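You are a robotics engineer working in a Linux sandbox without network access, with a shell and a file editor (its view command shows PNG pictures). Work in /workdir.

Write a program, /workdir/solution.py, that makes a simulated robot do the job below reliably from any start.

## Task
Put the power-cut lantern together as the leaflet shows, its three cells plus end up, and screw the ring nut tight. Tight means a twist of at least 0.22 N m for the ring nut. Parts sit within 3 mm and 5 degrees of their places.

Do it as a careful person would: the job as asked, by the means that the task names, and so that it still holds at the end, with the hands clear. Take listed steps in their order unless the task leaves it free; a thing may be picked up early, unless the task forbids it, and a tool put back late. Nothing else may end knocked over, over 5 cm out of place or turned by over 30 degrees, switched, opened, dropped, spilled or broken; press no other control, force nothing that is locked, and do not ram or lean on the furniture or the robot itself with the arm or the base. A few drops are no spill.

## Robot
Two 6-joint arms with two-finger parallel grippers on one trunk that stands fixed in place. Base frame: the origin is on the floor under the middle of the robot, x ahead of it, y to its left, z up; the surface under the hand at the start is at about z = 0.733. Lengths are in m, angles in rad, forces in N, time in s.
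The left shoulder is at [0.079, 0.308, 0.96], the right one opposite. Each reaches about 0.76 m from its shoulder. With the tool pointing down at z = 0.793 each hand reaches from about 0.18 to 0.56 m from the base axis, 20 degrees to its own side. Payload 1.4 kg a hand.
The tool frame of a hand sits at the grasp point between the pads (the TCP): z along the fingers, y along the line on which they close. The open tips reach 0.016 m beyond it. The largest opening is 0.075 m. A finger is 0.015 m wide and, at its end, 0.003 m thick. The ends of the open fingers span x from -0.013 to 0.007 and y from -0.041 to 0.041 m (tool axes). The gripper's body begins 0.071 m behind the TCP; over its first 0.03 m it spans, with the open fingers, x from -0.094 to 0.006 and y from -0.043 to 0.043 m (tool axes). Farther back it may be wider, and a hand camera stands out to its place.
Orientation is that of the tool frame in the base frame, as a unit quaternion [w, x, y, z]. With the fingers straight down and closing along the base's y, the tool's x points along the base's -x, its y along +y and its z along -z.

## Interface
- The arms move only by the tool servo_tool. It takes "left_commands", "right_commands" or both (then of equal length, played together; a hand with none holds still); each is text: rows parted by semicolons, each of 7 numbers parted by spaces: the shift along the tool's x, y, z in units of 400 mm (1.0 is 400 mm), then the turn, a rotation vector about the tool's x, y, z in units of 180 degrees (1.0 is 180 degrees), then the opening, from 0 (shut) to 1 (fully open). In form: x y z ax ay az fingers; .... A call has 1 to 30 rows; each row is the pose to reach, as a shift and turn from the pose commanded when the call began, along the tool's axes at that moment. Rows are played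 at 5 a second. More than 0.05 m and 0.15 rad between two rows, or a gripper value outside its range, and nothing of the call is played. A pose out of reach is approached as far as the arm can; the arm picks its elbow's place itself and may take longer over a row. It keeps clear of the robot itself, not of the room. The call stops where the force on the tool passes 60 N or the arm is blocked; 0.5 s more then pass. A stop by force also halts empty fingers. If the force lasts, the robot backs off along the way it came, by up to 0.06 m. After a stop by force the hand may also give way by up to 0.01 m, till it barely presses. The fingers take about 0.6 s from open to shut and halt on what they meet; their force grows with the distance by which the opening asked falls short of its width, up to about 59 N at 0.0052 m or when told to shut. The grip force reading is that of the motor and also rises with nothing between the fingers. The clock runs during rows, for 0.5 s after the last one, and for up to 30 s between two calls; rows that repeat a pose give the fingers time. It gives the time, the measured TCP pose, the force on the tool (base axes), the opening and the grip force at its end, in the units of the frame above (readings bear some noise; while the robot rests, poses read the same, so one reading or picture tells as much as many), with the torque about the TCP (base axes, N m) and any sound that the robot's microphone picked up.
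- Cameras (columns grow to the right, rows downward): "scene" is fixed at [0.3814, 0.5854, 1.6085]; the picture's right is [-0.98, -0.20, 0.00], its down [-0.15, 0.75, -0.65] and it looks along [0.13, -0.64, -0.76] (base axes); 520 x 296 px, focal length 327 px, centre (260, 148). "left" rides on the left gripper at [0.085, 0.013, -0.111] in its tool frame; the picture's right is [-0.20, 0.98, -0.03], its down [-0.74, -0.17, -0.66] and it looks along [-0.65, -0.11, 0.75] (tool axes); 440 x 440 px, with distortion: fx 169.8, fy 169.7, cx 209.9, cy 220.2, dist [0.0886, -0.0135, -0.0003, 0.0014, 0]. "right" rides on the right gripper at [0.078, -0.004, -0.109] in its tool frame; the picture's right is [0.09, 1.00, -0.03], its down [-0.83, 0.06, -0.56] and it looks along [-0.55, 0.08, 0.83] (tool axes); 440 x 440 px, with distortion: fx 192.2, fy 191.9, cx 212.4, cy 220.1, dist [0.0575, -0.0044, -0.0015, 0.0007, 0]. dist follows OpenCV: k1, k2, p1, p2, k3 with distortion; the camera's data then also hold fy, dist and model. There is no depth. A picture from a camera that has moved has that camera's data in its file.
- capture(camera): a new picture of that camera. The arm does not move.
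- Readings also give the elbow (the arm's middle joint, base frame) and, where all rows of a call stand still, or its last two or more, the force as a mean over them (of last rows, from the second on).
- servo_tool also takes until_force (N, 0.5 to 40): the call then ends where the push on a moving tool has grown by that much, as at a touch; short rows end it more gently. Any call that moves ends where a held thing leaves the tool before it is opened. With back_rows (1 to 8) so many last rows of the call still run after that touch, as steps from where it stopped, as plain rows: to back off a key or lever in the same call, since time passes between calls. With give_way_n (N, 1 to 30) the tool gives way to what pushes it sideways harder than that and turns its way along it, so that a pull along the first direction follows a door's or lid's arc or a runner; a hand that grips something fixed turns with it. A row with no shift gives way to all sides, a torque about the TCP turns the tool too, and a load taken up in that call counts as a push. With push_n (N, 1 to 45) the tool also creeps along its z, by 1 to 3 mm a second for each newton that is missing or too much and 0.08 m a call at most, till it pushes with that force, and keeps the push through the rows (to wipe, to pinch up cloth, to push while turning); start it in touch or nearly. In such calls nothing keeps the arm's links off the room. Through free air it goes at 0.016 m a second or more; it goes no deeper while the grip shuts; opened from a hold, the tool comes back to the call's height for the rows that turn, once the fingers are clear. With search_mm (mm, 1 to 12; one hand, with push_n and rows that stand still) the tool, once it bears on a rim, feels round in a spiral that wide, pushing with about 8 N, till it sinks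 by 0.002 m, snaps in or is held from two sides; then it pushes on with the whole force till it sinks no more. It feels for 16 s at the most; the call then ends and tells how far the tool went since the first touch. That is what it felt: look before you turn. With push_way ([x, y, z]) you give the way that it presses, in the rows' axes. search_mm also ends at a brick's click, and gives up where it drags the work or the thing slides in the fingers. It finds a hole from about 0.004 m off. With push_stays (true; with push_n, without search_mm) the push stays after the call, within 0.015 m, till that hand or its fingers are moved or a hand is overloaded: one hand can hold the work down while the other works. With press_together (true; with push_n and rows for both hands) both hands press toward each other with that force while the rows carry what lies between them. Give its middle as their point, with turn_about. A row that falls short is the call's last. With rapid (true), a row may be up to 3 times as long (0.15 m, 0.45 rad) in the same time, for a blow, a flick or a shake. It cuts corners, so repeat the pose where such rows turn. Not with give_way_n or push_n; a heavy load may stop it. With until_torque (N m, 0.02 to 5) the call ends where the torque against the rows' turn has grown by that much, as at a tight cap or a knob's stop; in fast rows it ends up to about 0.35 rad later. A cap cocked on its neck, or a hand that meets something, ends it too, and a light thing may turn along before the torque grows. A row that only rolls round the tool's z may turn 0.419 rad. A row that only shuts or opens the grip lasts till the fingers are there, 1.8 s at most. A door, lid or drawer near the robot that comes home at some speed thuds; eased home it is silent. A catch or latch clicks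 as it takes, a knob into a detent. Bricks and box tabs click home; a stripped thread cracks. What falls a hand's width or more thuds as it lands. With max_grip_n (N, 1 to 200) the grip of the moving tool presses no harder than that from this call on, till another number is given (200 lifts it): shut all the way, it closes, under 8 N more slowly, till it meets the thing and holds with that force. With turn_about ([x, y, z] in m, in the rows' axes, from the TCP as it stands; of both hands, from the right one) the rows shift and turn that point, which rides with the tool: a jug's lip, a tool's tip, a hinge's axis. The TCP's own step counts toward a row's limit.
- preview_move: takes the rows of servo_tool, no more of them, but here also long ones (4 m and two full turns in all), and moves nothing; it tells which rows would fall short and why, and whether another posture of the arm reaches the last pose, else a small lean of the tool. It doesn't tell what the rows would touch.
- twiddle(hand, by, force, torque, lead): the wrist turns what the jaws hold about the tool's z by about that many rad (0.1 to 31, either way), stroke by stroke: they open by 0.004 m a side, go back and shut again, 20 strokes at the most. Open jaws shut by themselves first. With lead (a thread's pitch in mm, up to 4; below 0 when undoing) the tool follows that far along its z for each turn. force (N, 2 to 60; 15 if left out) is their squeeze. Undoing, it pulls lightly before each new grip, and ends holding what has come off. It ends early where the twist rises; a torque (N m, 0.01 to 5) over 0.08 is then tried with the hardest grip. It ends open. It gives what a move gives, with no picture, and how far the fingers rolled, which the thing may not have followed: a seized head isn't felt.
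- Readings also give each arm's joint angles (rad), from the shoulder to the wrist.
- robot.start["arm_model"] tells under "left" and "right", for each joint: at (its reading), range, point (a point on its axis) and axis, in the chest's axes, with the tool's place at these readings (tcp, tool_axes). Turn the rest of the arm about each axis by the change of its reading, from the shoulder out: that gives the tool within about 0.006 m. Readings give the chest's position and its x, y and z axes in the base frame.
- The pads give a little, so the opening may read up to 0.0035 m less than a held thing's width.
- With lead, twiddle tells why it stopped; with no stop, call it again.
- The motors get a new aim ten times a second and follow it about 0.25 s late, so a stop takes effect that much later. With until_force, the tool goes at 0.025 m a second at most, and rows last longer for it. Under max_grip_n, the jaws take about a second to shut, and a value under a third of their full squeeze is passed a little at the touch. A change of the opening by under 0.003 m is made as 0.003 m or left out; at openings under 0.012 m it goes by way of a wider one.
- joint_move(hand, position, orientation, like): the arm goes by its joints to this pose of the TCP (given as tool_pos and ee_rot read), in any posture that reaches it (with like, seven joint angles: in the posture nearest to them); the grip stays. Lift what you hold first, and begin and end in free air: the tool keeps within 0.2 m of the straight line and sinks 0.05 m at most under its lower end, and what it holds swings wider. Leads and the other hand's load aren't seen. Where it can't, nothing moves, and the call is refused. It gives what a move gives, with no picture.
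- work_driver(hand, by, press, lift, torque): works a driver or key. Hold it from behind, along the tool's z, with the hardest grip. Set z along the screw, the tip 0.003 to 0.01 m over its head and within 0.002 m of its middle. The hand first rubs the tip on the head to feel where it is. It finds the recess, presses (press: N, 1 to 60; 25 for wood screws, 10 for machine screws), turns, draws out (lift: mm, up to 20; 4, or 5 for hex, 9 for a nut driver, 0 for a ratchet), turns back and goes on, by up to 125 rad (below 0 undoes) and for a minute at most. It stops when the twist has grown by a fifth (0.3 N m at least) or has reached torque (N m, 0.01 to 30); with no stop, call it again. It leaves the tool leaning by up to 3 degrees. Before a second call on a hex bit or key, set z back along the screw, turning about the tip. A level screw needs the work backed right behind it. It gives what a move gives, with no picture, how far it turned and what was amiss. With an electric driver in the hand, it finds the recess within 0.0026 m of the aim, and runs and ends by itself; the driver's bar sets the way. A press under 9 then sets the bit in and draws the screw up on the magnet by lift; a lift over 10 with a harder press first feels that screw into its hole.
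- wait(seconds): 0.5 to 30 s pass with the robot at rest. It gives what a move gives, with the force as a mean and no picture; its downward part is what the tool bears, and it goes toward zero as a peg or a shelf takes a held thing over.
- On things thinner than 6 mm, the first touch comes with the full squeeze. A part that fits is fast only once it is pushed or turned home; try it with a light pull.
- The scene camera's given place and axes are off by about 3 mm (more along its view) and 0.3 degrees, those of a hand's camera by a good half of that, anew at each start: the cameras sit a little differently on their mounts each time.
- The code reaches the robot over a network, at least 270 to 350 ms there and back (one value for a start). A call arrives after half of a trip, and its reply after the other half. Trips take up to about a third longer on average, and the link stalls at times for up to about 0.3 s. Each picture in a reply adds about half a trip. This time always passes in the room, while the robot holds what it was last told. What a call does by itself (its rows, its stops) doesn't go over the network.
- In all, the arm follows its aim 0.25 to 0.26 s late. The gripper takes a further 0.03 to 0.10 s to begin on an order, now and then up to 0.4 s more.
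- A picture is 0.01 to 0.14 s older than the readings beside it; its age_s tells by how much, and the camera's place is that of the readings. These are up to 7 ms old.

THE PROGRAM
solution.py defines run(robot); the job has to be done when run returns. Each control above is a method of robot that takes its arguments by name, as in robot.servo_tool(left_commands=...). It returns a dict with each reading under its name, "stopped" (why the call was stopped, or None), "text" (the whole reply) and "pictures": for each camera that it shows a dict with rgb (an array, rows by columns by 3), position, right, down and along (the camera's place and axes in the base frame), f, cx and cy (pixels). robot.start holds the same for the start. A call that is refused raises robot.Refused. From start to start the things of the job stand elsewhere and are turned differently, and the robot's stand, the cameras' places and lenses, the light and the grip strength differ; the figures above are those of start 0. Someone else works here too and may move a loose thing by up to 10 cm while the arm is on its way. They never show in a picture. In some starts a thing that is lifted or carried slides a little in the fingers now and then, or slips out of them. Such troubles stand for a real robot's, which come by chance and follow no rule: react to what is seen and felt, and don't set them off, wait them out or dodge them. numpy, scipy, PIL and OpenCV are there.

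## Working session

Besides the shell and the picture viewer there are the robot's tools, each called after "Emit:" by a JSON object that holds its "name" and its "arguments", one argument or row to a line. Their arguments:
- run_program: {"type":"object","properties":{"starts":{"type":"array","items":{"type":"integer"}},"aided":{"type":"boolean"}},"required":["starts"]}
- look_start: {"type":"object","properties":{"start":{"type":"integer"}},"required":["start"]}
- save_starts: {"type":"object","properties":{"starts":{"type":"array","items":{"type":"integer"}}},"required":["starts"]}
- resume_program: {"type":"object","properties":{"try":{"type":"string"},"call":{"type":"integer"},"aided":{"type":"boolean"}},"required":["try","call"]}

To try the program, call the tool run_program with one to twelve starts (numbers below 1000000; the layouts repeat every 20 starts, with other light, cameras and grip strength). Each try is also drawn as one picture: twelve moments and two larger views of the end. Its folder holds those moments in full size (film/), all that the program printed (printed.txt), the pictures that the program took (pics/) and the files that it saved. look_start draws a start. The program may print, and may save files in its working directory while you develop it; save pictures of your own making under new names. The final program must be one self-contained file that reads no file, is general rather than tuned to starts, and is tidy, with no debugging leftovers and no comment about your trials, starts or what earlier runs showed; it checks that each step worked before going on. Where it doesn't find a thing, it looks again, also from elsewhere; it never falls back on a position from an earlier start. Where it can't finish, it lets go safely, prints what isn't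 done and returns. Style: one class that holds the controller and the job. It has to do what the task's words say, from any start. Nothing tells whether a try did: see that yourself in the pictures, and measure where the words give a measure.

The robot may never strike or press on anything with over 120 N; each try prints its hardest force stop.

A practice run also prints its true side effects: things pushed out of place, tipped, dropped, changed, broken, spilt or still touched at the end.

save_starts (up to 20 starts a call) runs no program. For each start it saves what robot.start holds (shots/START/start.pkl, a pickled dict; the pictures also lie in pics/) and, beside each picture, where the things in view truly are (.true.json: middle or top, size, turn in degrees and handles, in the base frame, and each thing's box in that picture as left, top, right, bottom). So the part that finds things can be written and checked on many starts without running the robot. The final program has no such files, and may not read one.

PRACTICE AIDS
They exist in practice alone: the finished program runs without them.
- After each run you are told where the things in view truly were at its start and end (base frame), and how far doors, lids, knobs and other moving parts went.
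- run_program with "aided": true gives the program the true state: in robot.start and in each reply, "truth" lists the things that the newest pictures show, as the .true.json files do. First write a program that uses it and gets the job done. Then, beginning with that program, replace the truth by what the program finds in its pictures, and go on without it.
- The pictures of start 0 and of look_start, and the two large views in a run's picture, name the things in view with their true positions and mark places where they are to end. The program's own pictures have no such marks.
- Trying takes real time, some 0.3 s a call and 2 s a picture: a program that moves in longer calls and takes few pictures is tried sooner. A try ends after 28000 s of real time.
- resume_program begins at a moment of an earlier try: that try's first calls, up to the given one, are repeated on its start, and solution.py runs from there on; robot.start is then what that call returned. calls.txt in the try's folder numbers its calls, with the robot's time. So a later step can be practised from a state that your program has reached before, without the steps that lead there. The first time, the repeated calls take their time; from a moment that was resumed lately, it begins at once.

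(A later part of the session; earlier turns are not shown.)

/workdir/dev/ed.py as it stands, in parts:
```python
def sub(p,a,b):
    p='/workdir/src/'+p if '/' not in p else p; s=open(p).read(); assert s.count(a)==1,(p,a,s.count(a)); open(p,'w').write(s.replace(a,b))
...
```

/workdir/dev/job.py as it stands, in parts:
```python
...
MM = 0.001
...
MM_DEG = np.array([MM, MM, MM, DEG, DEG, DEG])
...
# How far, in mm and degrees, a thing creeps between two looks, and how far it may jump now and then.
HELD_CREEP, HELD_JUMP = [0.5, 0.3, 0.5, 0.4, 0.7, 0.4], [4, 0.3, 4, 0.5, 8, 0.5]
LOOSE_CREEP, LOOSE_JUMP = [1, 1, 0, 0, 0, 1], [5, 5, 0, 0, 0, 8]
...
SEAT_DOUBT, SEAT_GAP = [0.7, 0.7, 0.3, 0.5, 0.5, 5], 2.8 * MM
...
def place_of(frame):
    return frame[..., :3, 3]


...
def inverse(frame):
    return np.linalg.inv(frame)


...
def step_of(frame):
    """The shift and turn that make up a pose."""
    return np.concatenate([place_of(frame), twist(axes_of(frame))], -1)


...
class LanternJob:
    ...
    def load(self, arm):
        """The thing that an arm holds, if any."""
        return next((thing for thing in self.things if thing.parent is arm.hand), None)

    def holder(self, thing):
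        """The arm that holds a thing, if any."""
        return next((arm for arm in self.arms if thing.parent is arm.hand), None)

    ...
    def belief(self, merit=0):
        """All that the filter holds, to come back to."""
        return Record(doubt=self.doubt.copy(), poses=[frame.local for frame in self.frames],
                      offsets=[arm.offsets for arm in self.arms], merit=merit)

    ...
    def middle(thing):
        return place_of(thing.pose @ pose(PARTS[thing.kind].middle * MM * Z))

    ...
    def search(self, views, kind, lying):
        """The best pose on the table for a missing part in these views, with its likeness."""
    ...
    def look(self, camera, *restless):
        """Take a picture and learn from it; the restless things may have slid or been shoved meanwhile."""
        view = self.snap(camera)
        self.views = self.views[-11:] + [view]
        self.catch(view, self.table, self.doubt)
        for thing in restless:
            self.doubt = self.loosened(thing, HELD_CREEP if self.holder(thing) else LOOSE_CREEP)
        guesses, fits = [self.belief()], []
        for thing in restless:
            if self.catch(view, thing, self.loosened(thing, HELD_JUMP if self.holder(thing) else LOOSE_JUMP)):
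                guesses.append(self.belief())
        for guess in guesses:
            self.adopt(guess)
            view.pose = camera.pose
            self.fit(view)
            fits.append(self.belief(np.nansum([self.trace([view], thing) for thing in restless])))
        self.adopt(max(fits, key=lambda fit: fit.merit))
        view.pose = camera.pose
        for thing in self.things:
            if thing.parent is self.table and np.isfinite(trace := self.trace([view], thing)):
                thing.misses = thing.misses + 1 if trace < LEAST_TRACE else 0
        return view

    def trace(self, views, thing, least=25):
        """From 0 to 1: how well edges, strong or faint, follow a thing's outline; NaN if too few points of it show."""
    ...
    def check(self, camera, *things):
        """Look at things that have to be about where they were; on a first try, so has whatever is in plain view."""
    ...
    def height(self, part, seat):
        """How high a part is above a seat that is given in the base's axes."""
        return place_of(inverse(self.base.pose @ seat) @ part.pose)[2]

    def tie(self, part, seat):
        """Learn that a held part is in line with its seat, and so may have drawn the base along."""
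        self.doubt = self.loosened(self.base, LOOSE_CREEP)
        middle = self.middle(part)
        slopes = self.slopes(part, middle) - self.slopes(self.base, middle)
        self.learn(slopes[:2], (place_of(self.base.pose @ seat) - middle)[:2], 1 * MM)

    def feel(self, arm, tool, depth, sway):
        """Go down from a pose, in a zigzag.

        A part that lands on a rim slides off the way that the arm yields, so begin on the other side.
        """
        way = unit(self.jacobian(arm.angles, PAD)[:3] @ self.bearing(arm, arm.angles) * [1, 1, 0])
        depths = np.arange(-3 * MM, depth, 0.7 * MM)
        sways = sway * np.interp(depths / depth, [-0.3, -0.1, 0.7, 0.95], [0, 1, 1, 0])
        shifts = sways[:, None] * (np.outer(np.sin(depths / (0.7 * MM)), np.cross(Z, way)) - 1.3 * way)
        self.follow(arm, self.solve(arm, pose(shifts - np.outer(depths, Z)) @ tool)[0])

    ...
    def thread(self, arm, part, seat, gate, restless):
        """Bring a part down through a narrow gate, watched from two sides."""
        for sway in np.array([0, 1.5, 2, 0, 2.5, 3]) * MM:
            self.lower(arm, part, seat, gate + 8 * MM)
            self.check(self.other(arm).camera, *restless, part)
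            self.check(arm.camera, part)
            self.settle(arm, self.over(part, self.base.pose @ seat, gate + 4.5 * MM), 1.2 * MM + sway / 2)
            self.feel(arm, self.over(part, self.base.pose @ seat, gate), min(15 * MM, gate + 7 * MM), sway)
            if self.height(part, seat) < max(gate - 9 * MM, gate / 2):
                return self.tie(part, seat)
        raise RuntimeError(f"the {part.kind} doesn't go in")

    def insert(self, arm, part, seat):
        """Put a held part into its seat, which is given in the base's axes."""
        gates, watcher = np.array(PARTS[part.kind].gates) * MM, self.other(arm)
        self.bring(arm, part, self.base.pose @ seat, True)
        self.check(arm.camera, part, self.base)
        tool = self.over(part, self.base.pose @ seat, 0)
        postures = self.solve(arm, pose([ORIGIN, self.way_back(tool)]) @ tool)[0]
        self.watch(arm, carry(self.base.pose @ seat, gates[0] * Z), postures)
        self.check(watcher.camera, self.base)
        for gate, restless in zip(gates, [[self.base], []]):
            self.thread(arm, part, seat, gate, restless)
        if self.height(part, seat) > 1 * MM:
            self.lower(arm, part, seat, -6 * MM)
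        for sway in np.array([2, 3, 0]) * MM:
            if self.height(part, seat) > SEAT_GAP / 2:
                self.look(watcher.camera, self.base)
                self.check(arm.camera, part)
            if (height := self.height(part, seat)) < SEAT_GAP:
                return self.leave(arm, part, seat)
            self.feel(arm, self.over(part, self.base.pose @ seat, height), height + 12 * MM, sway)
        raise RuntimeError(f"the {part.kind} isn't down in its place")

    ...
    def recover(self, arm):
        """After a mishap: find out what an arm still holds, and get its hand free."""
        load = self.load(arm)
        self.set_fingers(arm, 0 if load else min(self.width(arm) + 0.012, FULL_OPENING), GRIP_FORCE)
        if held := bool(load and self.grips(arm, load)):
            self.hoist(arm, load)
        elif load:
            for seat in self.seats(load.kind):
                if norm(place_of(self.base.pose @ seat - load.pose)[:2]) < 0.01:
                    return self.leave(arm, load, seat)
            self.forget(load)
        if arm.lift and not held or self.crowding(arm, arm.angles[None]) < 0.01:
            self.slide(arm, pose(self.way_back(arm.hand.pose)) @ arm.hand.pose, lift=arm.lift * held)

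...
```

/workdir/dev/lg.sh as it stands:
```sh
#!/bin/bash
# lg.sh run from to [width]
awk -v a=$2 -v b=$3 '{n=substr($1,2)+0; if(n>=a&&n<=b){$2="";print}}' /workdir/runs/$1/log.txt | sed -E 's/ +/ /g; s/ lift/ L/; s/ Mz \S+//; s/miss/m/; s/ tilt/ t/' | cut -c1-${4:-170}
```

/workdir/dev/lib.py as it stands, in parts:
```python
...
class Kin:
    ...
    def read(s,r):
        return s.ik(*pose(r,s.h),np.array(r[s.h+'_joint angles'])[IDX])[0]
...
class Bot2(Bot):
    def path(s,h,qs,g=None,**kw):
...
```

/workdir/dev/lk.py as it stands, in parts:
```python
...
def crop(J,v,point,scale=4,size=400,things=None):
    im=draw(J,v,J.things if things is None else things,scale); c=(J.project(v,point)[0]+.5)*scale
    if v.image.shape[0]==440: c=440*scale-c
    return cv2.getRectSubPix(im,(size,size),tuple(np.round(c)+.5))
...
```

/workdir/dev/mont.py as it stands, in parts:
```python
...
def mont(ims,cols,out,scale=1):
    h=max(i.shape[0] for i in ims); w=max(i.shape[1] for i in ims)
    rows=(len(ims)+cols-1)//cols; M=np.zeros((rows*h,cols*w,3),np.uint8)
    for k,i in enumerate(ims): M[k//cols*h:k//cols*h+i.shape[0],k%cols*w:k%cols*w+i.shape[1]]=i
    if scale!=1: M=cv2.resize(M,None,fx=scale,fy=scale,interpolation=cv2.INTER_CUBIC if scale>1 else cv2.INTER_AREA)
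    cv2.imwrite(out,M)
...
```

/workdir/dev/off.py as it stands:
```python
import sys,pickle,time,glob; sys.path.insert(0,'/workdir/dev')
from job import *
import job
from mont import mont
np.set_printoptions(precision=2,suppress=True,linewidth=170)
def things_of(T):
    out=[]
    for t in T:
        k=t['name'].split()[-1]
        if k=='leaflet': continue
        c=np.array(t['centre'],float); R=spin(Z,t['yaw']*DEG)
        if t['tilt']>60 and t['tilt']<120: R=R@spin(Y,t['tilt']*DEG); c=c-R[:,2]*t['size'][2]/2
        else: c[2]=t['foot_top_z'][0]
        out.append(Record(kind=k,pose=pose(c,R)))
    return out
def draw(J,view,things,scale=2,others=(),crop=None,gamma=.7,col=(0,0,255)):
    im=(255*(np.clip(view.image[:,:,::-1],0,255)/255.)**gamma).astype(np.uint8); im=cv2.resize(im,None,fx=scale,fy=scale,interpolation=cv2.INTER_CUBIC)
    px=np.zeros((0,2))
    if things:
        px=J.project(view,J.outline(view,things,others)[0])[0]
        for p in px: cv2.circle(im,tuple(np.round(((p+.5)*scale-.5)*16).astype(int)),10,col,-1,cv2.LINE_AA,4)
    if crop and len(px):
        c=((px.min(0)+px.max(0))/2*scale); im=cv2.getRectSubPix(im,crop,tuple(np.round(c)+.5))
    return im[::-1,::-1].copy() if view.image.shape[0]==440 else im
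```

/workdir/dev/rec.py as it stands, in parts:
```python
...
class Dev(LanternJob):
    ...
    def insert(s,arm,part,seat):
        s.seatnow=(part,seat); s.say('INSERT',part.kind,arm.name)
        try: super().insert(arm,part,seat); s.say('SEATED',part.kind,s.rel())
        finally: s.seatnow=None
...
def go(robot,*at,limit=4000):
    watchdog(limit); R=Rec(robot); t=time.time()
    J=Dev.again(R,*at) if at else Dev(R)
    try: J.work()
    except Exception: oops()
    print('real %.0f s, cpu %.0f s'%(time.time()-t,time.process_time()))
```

View /tmp/a.png

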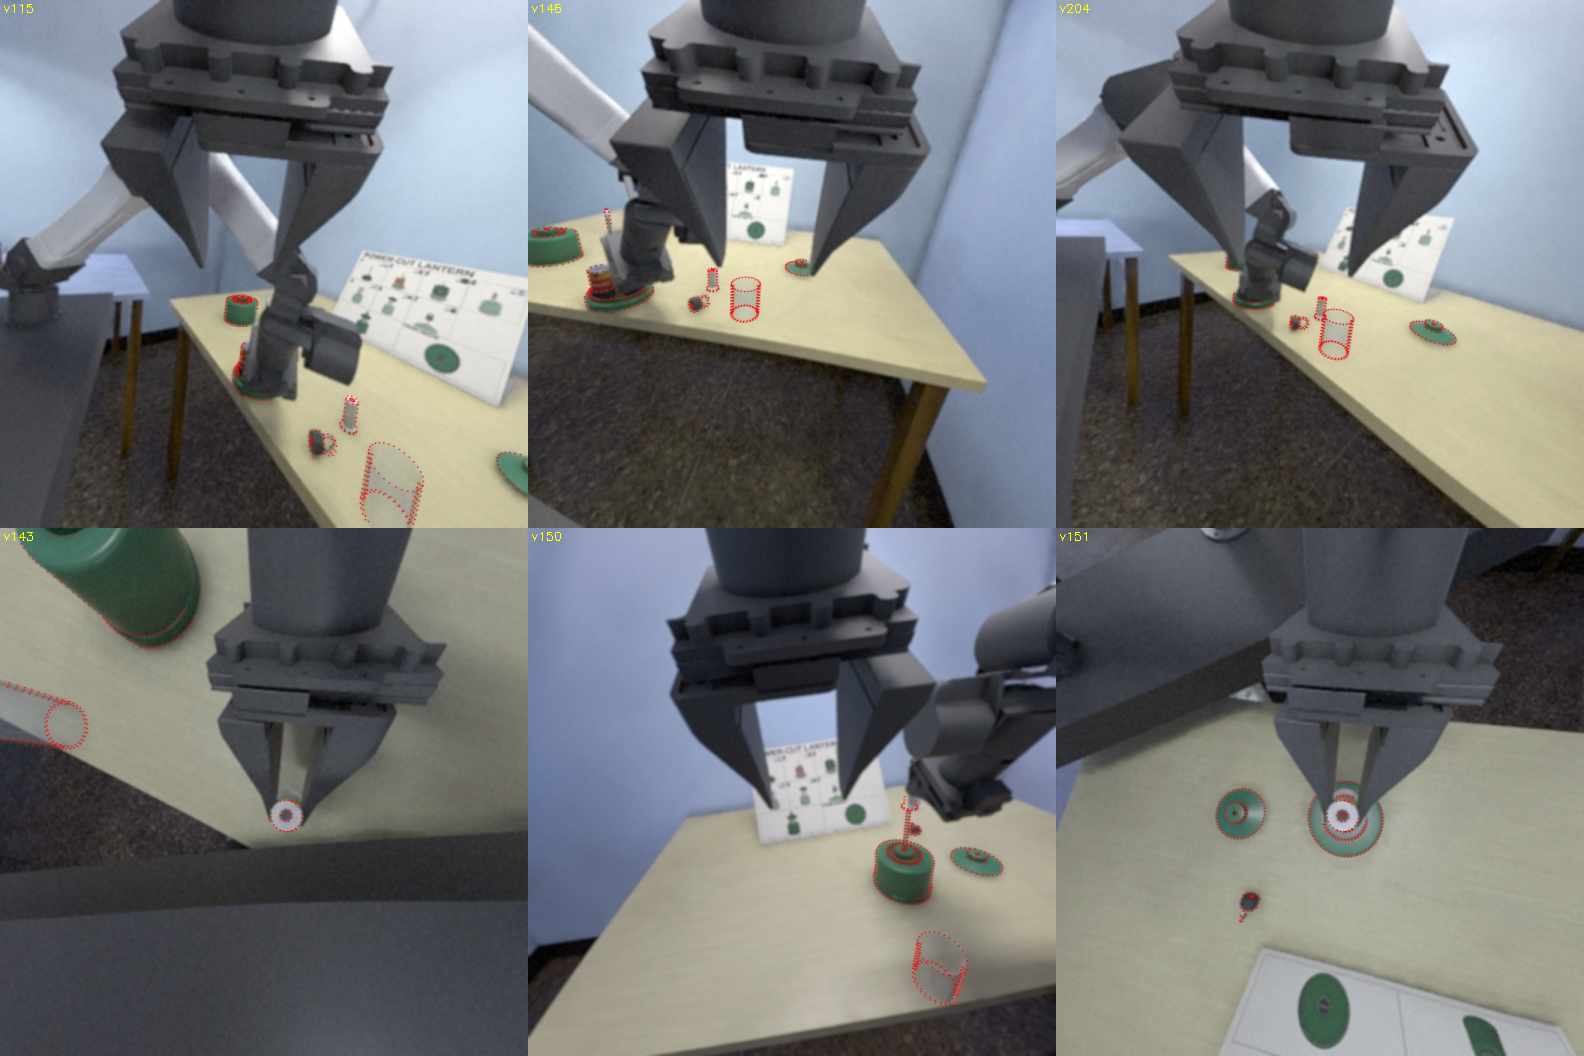

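```bash
cd /workdir/dev; cat > t39.py <<'E'
import glob,re,numpy as np,pickle,collections,sys
E=collections.defaultdict(list); R=collections.defaultdict(list)
for f in sorted(glob.glob('/workdir/runs/%s_*/log.txt'%sys.argv[1])):
    L=open(f).read().split('\n'); c=None; kind=None; err=None; n=0; last=None
    for l in L:
        if ' PICK ' in l: kind=l.split()[3]; c=None; err=None; n=0; ang=l.split()[6]
        if kind and 'look' in l and (m:=re.search(r'CATCH %s ([^C]*)'%kind,l)) and held:
            k=int(l.split()[0][1:]); T=pickle.load(open(f[:-7]+'look%03d.pkl'%k,'rb'))[2]
            c=(c or '')+' #%d %s tt%s'%(k,m[1],[t['tilt'] for t in T if t['name'].endswith(kind)])
        if ' grip ' in l: held=True
        if ' PICK ' in l: held=False
        if (m:=re.search(r'rel (\S+) (\S+) (\S+) tilt \S+ \S+ +true (\S+) (\S+) (\S+)',l)) and n==0: v=np.array(m.groups(),float); err=v[3:]-v[:3]
        if 'feel thread' in l: n+=1
        if 'slide release' in l and last is not None: R[kind].append((round(np.hypot(*last[:2]),1),f[14:-8])); last=None
        elif m:=re.search(r'rel (\S+) (\S+) (\S+)',l): last=np.array(m.groups(),float)
        if ('SEATED' in l or 'MISHAP' in l): last=None
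        if ('SEATED' in l or 'MISHAP' in l) and err is not None:
            e=np.hypot(*err[:2]); E[kind,bool(c)].append(e)
            if c and e>2.2 or e>3.5: print(f[14:-8],kind,ang,'err %.1f tries %d'%(e,n),(c or '')[:110],'MISHAP' in l)
            err=None
for k,v in sorted(E.items()): print(k,len(v),'median %.1f p90 %.1f max %.1f'%(np.median(v),np.percentile(v,90),max(v)))
for k,v in R.items(): print(k,len(v),[(float(a),b) for a,b in sorted(v)[-4:]])
E
python3 t39.py '03[02345]'
```

```text
030_start29 cell 50 err 86.1 tries 0  True
032_start13 cell 45 err 4.1 tries 1  #178 5 0 -0/0 -6 0 tt[0, 0, 90] False
032_start13 nut 85 err 6.7 tries 6  #427 -9 -6 3/-3 3 -0 tt[1] True
034_start52 cell 55 err 50.8 tries 0  #40 -1 -15 2/-12 0 0 m0.21 m0.22 tt[3, 0, 0] True
035_start52 tower 45 err 7.2 tries 2  #143 -10 3 0/3 12 0 m0.87 m0.93 tt[1] True
035_start61 cell 50 err 4.1 tries 6  #102 -2 8 0/6 2 -0 m0.82 m0.89 tt[0, 0, 0] True
035_start63 nut 90 err 3.2 tries 1  #299 1 1 3/-1 2 0 m0.21 m0.73 tt[90] False
035_start72 cell 20 err 4.2 tries 2  #54 2 6 -0/7 -2 -0 m1.28 m1.56 tt[90, 2, 0] #59 -3 -6 1/-4 1 -0 m1.44 m1.44 tt[90, 8, 0] #60 2 7 0/7 -2 -0 m0 False
035_start73 nut 85 err 3.4 tries 1  #332 1 1 2/-0 0 0 m0.41 m0.48 tt[90] False
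('cell', False) 104 median 0.9 p90 1.7 max 86.1
('cell', True) 31 median 0.9 p90 4.1 max 50.8
('globe', False) 37 median 0.7 p90 1.1 max 1.6
('globe', True) 4 median 0.9 p90 1.0 max 1.0
('hood', False) 35 median 0.7 p90 1.3 max 1.6
('hood', True) 6 median 0.9 p90 1.0 max 1.1
('housing', False) 30 median 0.8 p90 1.4 max 1.7
('housing', True) 12 median 0.9 p90 1.5 max 1.6
('nut', False) 32 median 0.9 p90 2.3 max 3.3
('nut', True) 9 median 0.9 p90 4.0 max 6.7
('tower', False) 34 median 0.7 p90 1.1 max 2.2
('tower', True) 8 median 0.7 p90 2.9 max 7.2
cell 132 [(4.4, '034_start64'), (5.2, '035_start44'), (8.3, '030_start28'), (8.8, '030_start23')]
housing 42 [(1.7, '035_start44'), (2.3, '034_start64'), (4.7, '034_start67'), (5.7, '035_start72')]
tower 42 [(2.6, '034_start56'), (2.7, '032_start0'), (7.5, '035_start52'), (7.8, '035_start52')]
globe 41 [(2.0, '032_start6'), (2.0, '035_start74'), (2.2, '034_start67'), (2.2, '035_start61')]
hood 41 [(1.7, '034_start63'), (2.0, '032_start51'), (2.2, '032_start41'), (2.2, '035_start59')]
nut 41 [(2.4, '035_start73'), (2.8, '032_start13'), (2.9, '032_start43'), (3.3, '030_start28')]
```

```bash
cd /workdir/dev; cat > t40.py <<'E'
import glob,re,numpy as np,pickle,sys
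for f in sorted(glob.glob('/workdir/runs/%s_*/log.txt'%sys.argv[1])):
    L=open(f).read().split('\n'); c=None; kind=None; err=None; n=0; held=False
    for l in L:
        if ' PICK ' in l: kind=l.split()[3]; c=None; err=None; n=0; ang=l.split()[6]; held=False
        if kind and 'look' in l and (m:=re.search(r'CATCH %s ([^C]*)'%kind,l)) and held and n==0:
            k=int(l.split()[0][1:]); T=pickle.load(open(f[:-7]+'look%03d.pkl'%k,'rb'))[2]
            T=[t for t in T if t['name'].endswith(kind)]
            c=(c or '')+' #%d %s tt%s'%(k,m[1],max(T,key=lambda t:t['centre'][2])['tilt'] if T else '?')
        if ' grip ' in l: held=True
        if (m:=re.search(r'rel (\S+) (\S+) (\S+) tilt \S+ \S+ +true (\S+) (\S+) (\S+)',l)) and n==0: v=np.array(m.groups(),float); err=v[3:]-v[:3]
        if 'feel thread' in l: n+=1
        if ('SEATED' in l or 'MISHAP' in l) and err is not None:
            if c: print(f[15:-8].replace('_start','/'),kind,ang,'e%.1f n%d'%(np.hypot(*err[:2]),n),c[:95].replace('m0.','.'))
            err=None
E
python3 t40.py '03[45]' | sort -k2,2 -k3,3n
```

```text
35/52 cell 15 e1.1 n1  #30 3 11 0/12 -3 -0 m1.51 m1.50 tt2
35/72 cell 20 e4.2 n2  #54 2 6 -0/7 -2 -0 m1.28 m1.56 tt2 #59 -3 -6 1/-4 1 -0 m1.44 m1.44 tt8 #60 2 7 0/7 -2 -0 .79
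34/68 cell 45 e1.6 n1  #53 -1 0 -2/0 1 -0 m1.60 m1.62 tt1
35/73 cell 45 e0.5 n2  #112 1 1 3/0 -0 0 .90 .90 tt0
34/55 cell 50 e0.9 n1  #51 5 -2 -0/1 -4 -0 .80 .84 tt1
34/56 cell 50 e0.8 n1  #110 -1 -1 -3/-0 0 0 m1.56 m1.59 tt2
34/58 cell 50 e0.9 n1  #86 1 1 3/0 -0 0 .81 .87 tt1
34/64 cell 50 e1.0 n1  #84 -0 -0 -2/-0 0 -0 .82 .82 tt0
34/64 cell 50 e1.5 n1  #115 -1 -1 -4/-0 1 0 m1.06 m1.60 tt1
34/67 cell 50 e0.5 n1  #49 -0 2 0/0 -1 0 .83 .83 tt0
35/44 cell 50 e0.9 n1  #102 0 0 2/0 -0 0 .85 .87 tt0
35/55 cell 50 e0.4 n2  #51 3 -4 -0/0 -1 -0 .80 .85 tt2
35/61 cell 50 e4.1 n6  #102 -2 8 0/6 2 -0 .82 .89 tt0
34/52 cell 55 e50.8 n0  #40 -1 -15 2/-12 0 0 .21 .22 tt3
34/56 cell 55 e0.6 n1  #88 0 -0 -3/-0 -1 -0 .81 .80 tt0
35/61 cell 55 e2.1 n1  #77 0 0 -4/1 -1 -0 .97 m1.56 tt1
35/57 cell 60 e1.9 n1  #114 -0 -0 2/-0 0 0 .90 .90 tt0
35/44 globe 15 e0.8 n2  #195 2 -2 -3/-1 -1 0 m1.20 m1.21 tt1
35/59 globe 50 e0.4 n1  #224 2 2 -5/-2 4 0 m1.23 m1.21 tt0
35/68 globe 55 e1.0 n1  #261 -15 2 7/3 16 0 .61 .60 tt0
35/72 hood 35 e0.8 n1  #262 0 -1 3/2 0 -0 .83 .83 tt0
35/68 hood 50 e0.9 n2  #289 6 0 2/-0 -1 0 .79 .79 tt1
34/56 housing 55 e0.8 n3  #161 3 -1 -2/-1 -2 -0 .73 .74 tt1
34/57 housing 55 e0.9 n3  #127 5 8 -1/5 -3 0 .74 .74 tt0
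35/59 housing 55 e1.6 n3  #152 1 1 1/0 -0 -0 .74 .74 tt0
35/73 housing 55 e1.2 n3  #189 4 4 2/2 -2 0 .70 .70 tt1
34/58 housing 65 e0.9 n2  #162 2 -1 3/-0 -1 -0 .85 .85 tt0
34/54 nut 80 e0.3 n2  #279 1 0 -2/-0 0 -0 .67 .70 tt90
35/73 nut 85 e3.4 n1  #332 1 1 2/-0 0 0 .41 .48 tt90
35/63 nut 90 e3.2 n1  #299 1 1 3/-1 2 0 .21 .73 tt90
35/59 tower 40 e0.9 n1  #195 -0 0 5/-0 0 -0 m1.30 m1.32 m1.39 tt1 #196 -1 -0 -1/-0 1 0 .58 .58 tt1
35/52 tower 45 e7.2 n2  #143 -10 3 0/3 12 0 .87 .93 tt1
35/63 tower 45 e1.1 n1  #214 1 0 2/0 -1 0 .76 .76 tt1
35/72 tower 45 e0.3 n1  #206 0 1 1/0 0 0 .81 .76 tt1
```

```bash
cd /workdir/dev; cat > t41.py <<'E'
from lk import *
C=[('035_start52',30),('035_start72',54),('034_start55',51),('035_start55',51),('035_start61',102),('035_start68',261),('035_start68',289),('034_start57',127),('035_start52',143),('032_start13',178),('032_start13',427),('034_start64',115),('035_start61',77),('035_start63',299),('035_start73',332),('034_start56',110),('034_start58',86)]
for run,n in C:
    o=''
    for jump in ([4,.3,4,.5,8,.5],[3,.3,3,.5,3,.5],[3,.3,3,.3,1.5,.3],[0]*6):
        job.HELD_JUMP=jump; J,cam,a,T=load(run,n); p=next(filter(J.holder,J.things)); b=p.local; v=J.look(cam,*a); d=step_of(inverse(b)@p.local)/MM_DEG
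        o+=' | %4.1f %4.1f t%4.1f m%.2f'%(norm(d[:2]),d[2],norm(d[3:5]),J.trace([v],p))
    print(run[1:].replace('_start','/'),n,p.kind,cam.name[0]==J.holder(p).name[0],o)
E
python3 t41.py; ./lg.sh 035_start72 50 62 170
```

```text
35/52 30 cell True  |  0.7 -0.0 t 0.4 m0.72 |  0.7 -0.0 t 0.4 m0.72 |  0.7 -0.0 t 0.4 m0.72 |  0.7 -0.0 t 0.4 m0.72
35/72 54 cell True  |  8.9  0.8 t 8.6 m0.87 |  0.1 -0.1 t 0.2 m0.58 |  0.1 -0.1 t 0.2 m0.58 |  0.1 -0.1 t 0.2 m0.58
34/55 51 cell True  |  0.4 -0.3 t 1.4 m0.84 |  0.6  0.0 t 0.8 m0.80 |  0.4 -0.2 t 1.4 m0.84 |  0.6 -0.0 t 0.8 m0.80
35/55 51 cell True  |  0.5 -0.3 t 1.6 m0.85 |  0.4 -0.3 t 1.6 m0.85 |  0.5 -0.3 t 1.5 m0.85 |  0.8  0.0 t 1.3 m0.80
35/61 102 cell True  | 10.0  0.0 t 9.6 m0.89 |  0.4 -0.2 t 0.7 m0.82 |  0.6 -1.9 t 1.5 m0.86 |  0.4 -0.2 t 0.7 m0.82
35/68 261 globe True  |  0.8  2.3 t 0.7 m0.61 |  0.8  2.3 t 0.7 m0.61 |  0.8  2.3 t 0.7 m0.61 |  0.8  2.3 t 0.7 m0.61
35/68 289 hood True  |  0.9  1.7 t 0.8 m0.79 |  0.9  1.7 t 0.8 m0.79 |  0.9  1.7 t 0.8 m0.79 |  0.9  1.7 t 0.8 m0.79
34/57 127 housing True  |  1.1  1.3 t 0.7 m0.74 |  1.1  1.3 t 0.7 m0.74 |  1.1  1.3 t 0.6 m0.74 |  0.9  1.1 t 0.6 m0.74
35/52 143 tower True  | 10.5  2.1 t12.6 m0.93 |  0.2  0.6 t 0.3 m0.87 |  0.2  0.6 t 0.3 m0.87 |  0.2  0.6 t 0.3 m0.87
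32/13 178 cell True  |  6.3 -2.3 t 6.5 m0.87 |  1.4 -0.1 t 1.2 m0.58 |  1.4 -0.1 t 1.2 m0.58 |  1.4 -0.1 t 1.2 m0.58
32/13 427 nut True  |  1.0 -0.8 t 0.1 m0.54 |  2.8 -0.1 t 0.4 m0.56 |  2.8 -0.1 t 0.3 m0.56 |  1.0 -0.8 t 0.1 m0.54
34/64 115 cell True  |  2.2 -4.9 t 0.5 m0.84 |  1.9 -4.7 t 0.4 m0.85 |  1.9 -4.8 t 0.3 m0.85 |  0.5 -0.2 t 0.3 m0.30
35/61 77 cell True  |  0.2 -3.7 t 0.3 m0.77 |  0.4 -3.7 t 0.2 m0.76 |  0.2 -3.7 t 0.3 m0.77 |  0.4 -0.6 t 0.2 m0.18
35/63 299 nut True  |  2.5  3.9 t 2.4 m0.73 |  2.8  3.6 t 1.4 m0.70 |  3.0  3.5 t 1.0 m0.69 |  0.4 -0.4 t 0.7 m0.21
35/73 332 nut True  |  0.3  2.1 t 2.2 m0.48 |  0.6  1.3 t 0.3 m0.41 |  0.6  1.3 t 0.3 m0.41 |  0.6  1.3 t 0.3 m0.41
34/56 110 cell True  |  0.1 -2.6 t 1.9 m0.76 |  0.2 -2.6 t 1.8 m0.76 |  0.2 -2.7 t 1.6 m0.76 |  0.3 -2.5 t 0.7 m0.74
34/58 86 cell True  |  2.6  1.4 t 1.9 m0.87 |  2.5  1.4 t 1.8 m0.87 |  2.6  1.4 t 1.6 m0.85 |  1.6  1.9 t 1.5 m0.81
#50 grip 32.3
#51 l hoist pick m -1.0 -0.0 -2.2 L 1.00 w 32.3 Fz 0
#52 look left fix -0.2 0.2 0.0 [ ce*85 ba92 ]
#52 INSERT cell left
#53 l travel approach m 0.7 -0.8 1.4 L 1.00 w 32.3 Fz -3 rel 5.5 25.2 88.0 t -0.1 0.4
#54 look left fix 1.1 -0.5 -1.0 rel 12.0 32.2 87.7 t -5.3 -7.1 true 6 26 89 [ ce*87 ba*69 ] CATCH cell 2 6 -0/7 -2 -0 m1.28 m1.56
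#55 r travel watch m 0.5 -1.1 -0.3 L 0.00 w 75.0 Fz -0 rel 12.1 32.1 87.7 t -5.3 -7.1
#56 look right fix 2.7 1.2 -1.1 rel 12.1 30.9 90.2 t -5.4 -7.0 true 6 26 89 [ ba*72 ] CATCH table
#57 l slide lower m -0.1 0.9 -4.3 L 0.98 w 32.3 Fz 0 rel -0.5 1.1 53.7 t 0.4 -0.3
#58 l slide lower m -1.3 -1.4 2.1 L 0.98 w 32.3 Fz 2 rel -1.4 -1.5 27.6 t -0.1 0.2
#59 look right fix -0.1 0.0 0.1 rel -7.8 -9.2 27.4 t 4.6 7.2 true -5 -3 25 [ ba*73 ce*70 ] CATCH cell -3 -6 1/-4 1 -0 m1.44 m1.44
#60 look left fix -0.1 2.4 -1.5 rel -3.1 0.7 20.7 t 0.3 0.4 true -5 -3 24 [ ce*88 ba78 ] CATCH cell 2 7 0/7 -2 -0 m0.79 m0.88
#61 l slide settle m -0.5 1.2 -2.6 L 0.98 w 32.3 Fz -1 rel -0.4 1.3 19.4 t -0.1 -0.1
#62 l slide settle m 1.5 -0.7 0.1 L 0.98 w 32.3 Fz -0 rel 1.5 -0.7 22.1 t 0.0 -0.1
```

```bash
cd /workdir/dev; cat > t42.py <<'E'
from lk import *
ims=[]
for run,n0,n in [('035_start72',52,54),('032_start13',None,178)]:
    import glob
    n0=n0 or max(k for f in glob.glob('/workdir/runs/%s/look*.pkl'%run) if (k:=int(f[-7:-4]))<n)
    for k,jump in ((n0,[0]*6),(n,[0]*6),(n,[4,.3,4,.5,8,.5])):
        job.HELD_JUMP=jump; J,cam,a,T=load(run,k); p=a[0]; v=J.look(cam,*a); ims.append(crop(J,v,J.middle(p),4,400))
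    ims.append(crop(J,v,J.middle(p),4,400,[]))
mont(ims,4,'/tmp/a.png')
E
python3 t42.py
```

```text
(no output)
```

View /tmp/a.png

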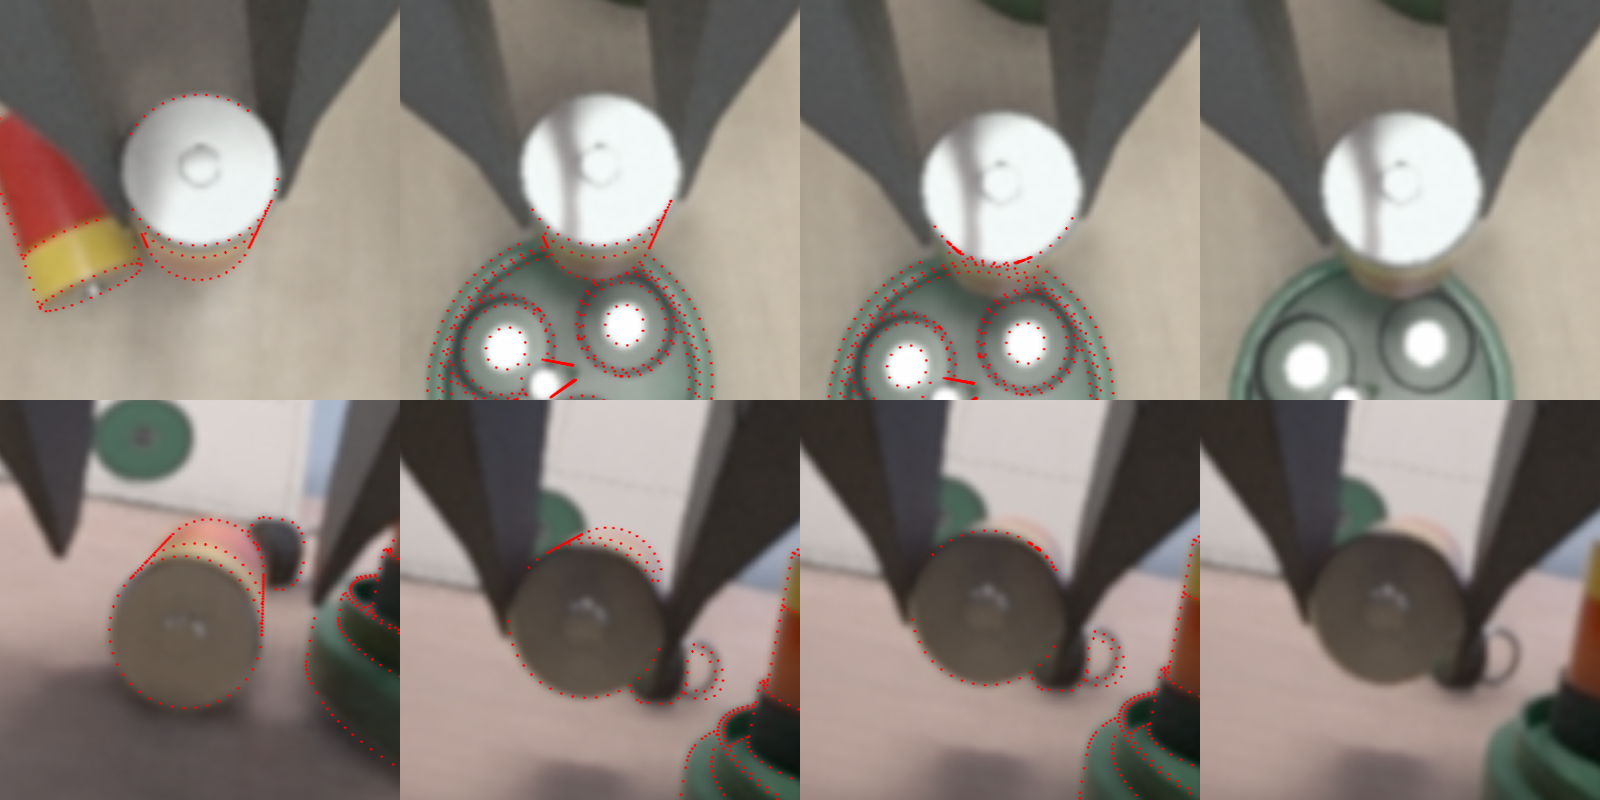

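```bash
cd /workdir/dev; cat > e.py <<'E'
from ed import *
sub('00_head.py','[4, 0.3, 4, 0.5, 8, 0.5]','[3, 0.3, 3, 0.3, 2, 0.3]')
sub('58_look.py','''            fits.append(self.belief(np.nansum([self.trace([view], thing) for thing in restless])))
''','''            fits.append(self.belief(np.nansum([self.trace([view], thing) for thing in restless]) - 0.02 * len(fits)))
''')
sub('70_handle.py','np.array([0, 1.5, 2, 0, 2.5, 3]) * MM','np.array([0, 1.5, 2, -1, 2.5, -2.5, 3]) * MM')
sub('70_handle.py','1.2 * MM + sway / 2)','1.2 * MM + abs(sway) / 2)')
sub('70_handle.py','''        A part that lands on a rim slides off the way that the arm yields, so begin on the other side.
''','''        A part that lands on a rim slides off the way that the arm yields; a positive sway begins on the other side.
''')
sub('70_handle.py','''            if self.height(part, seat) > SEAT_GAP / 2:
                self.look(watcher.camera, self.base)
                self.check(arm.camera, part)
''','''            if self.height(part, seat) > SEAT_GAP / 2 or self.offset(part, seat) > SEAT_GAP:
                self.look(watcher.camera, self.base)
                self.check(arm.camera, part)
            if self.offset(part, seat) > 2 * SEAT_GAP:
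                break
''')
sub('70_handle.py','''    def tie(self, part, seat):
''','''    def offset(self, part, seat):
        """How far a part is out of line with a seat."""
        return norm(place_of(self.base.pose @ seat - part.pose)[:2])

    def tie(self, part, seat):
''')
sub('90_main.py','if norm(place_of(self.base.pose @ seat - load.pose)[:2]) < 0.01:','if self.offset(load, seat) < 0.01:')
E
python3 e.py; ./build.sh; awk 'length>120' job.py; timeout 300 python3 mock.py 6; sed -i 's/for jump in .*/for jump in ([3,.3,3,.3,2,.3],):/' t41.py; python3 t41.py
```

```text
6  t520 screw 5 220 OK 296 calls 795 s sim, 18 s
35/52 30 cell True  |  0.7 -0.0 t 0.4 m0.72
35/72 54 cell True  |  0.1 -0.1 t 0.2 m0.58
34/55 51 cell True  |  0.4 -0.2 t 1.4 m0.84
35/55 51 cell True  |  0.4 -0.3 t 1.5 m0.85
35/61 102 cell True  |  0.4 -0.2 t 0.7 m0.82
35/68 261 globe True  |  0.8  2.3 t 0.7 m0.61
35/68 289 hood True  |  0.9  1.7 t 0.8 m0.79
34/57 127 housing True  |  0.9  1.1 t 0.6 m0.74
35/52 143 tower True  |  0.2  0.6 t 0.3 m0.87
32/13 178 cell True  |  1.4 -0.1 t 1.2 m0.58
32/13 427 nut True  |  2.7 -0.1 t 0.3 m0.56
34/64 115 cell True  |  1.9 -4.8 t 0.4 m0.85
35/61 77 cell True  |  0.2 -3.7 t 0.3 m0.77
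35/63 299 nut True  |  2.9  3.5 t 1.2 m0.69
35/73 332 nut True  |  0.6  1.3 t 0.3 m0.41
34/56 110 cell True  |  0.2 -2.7 t 1.7 m0.76
34/58 86 cell True  |  2.6  1.4 t 1.6 m0.85
```

```bash
cd /workdir; cat > solution.py <<'E'
import sys; sys.path.insert(0,'/workdir/dev')
from rec import go
def run(robot): go(robot,limit=3300)
E
cp solution.py old/stub_plain.py
```

```text
(no output)
```

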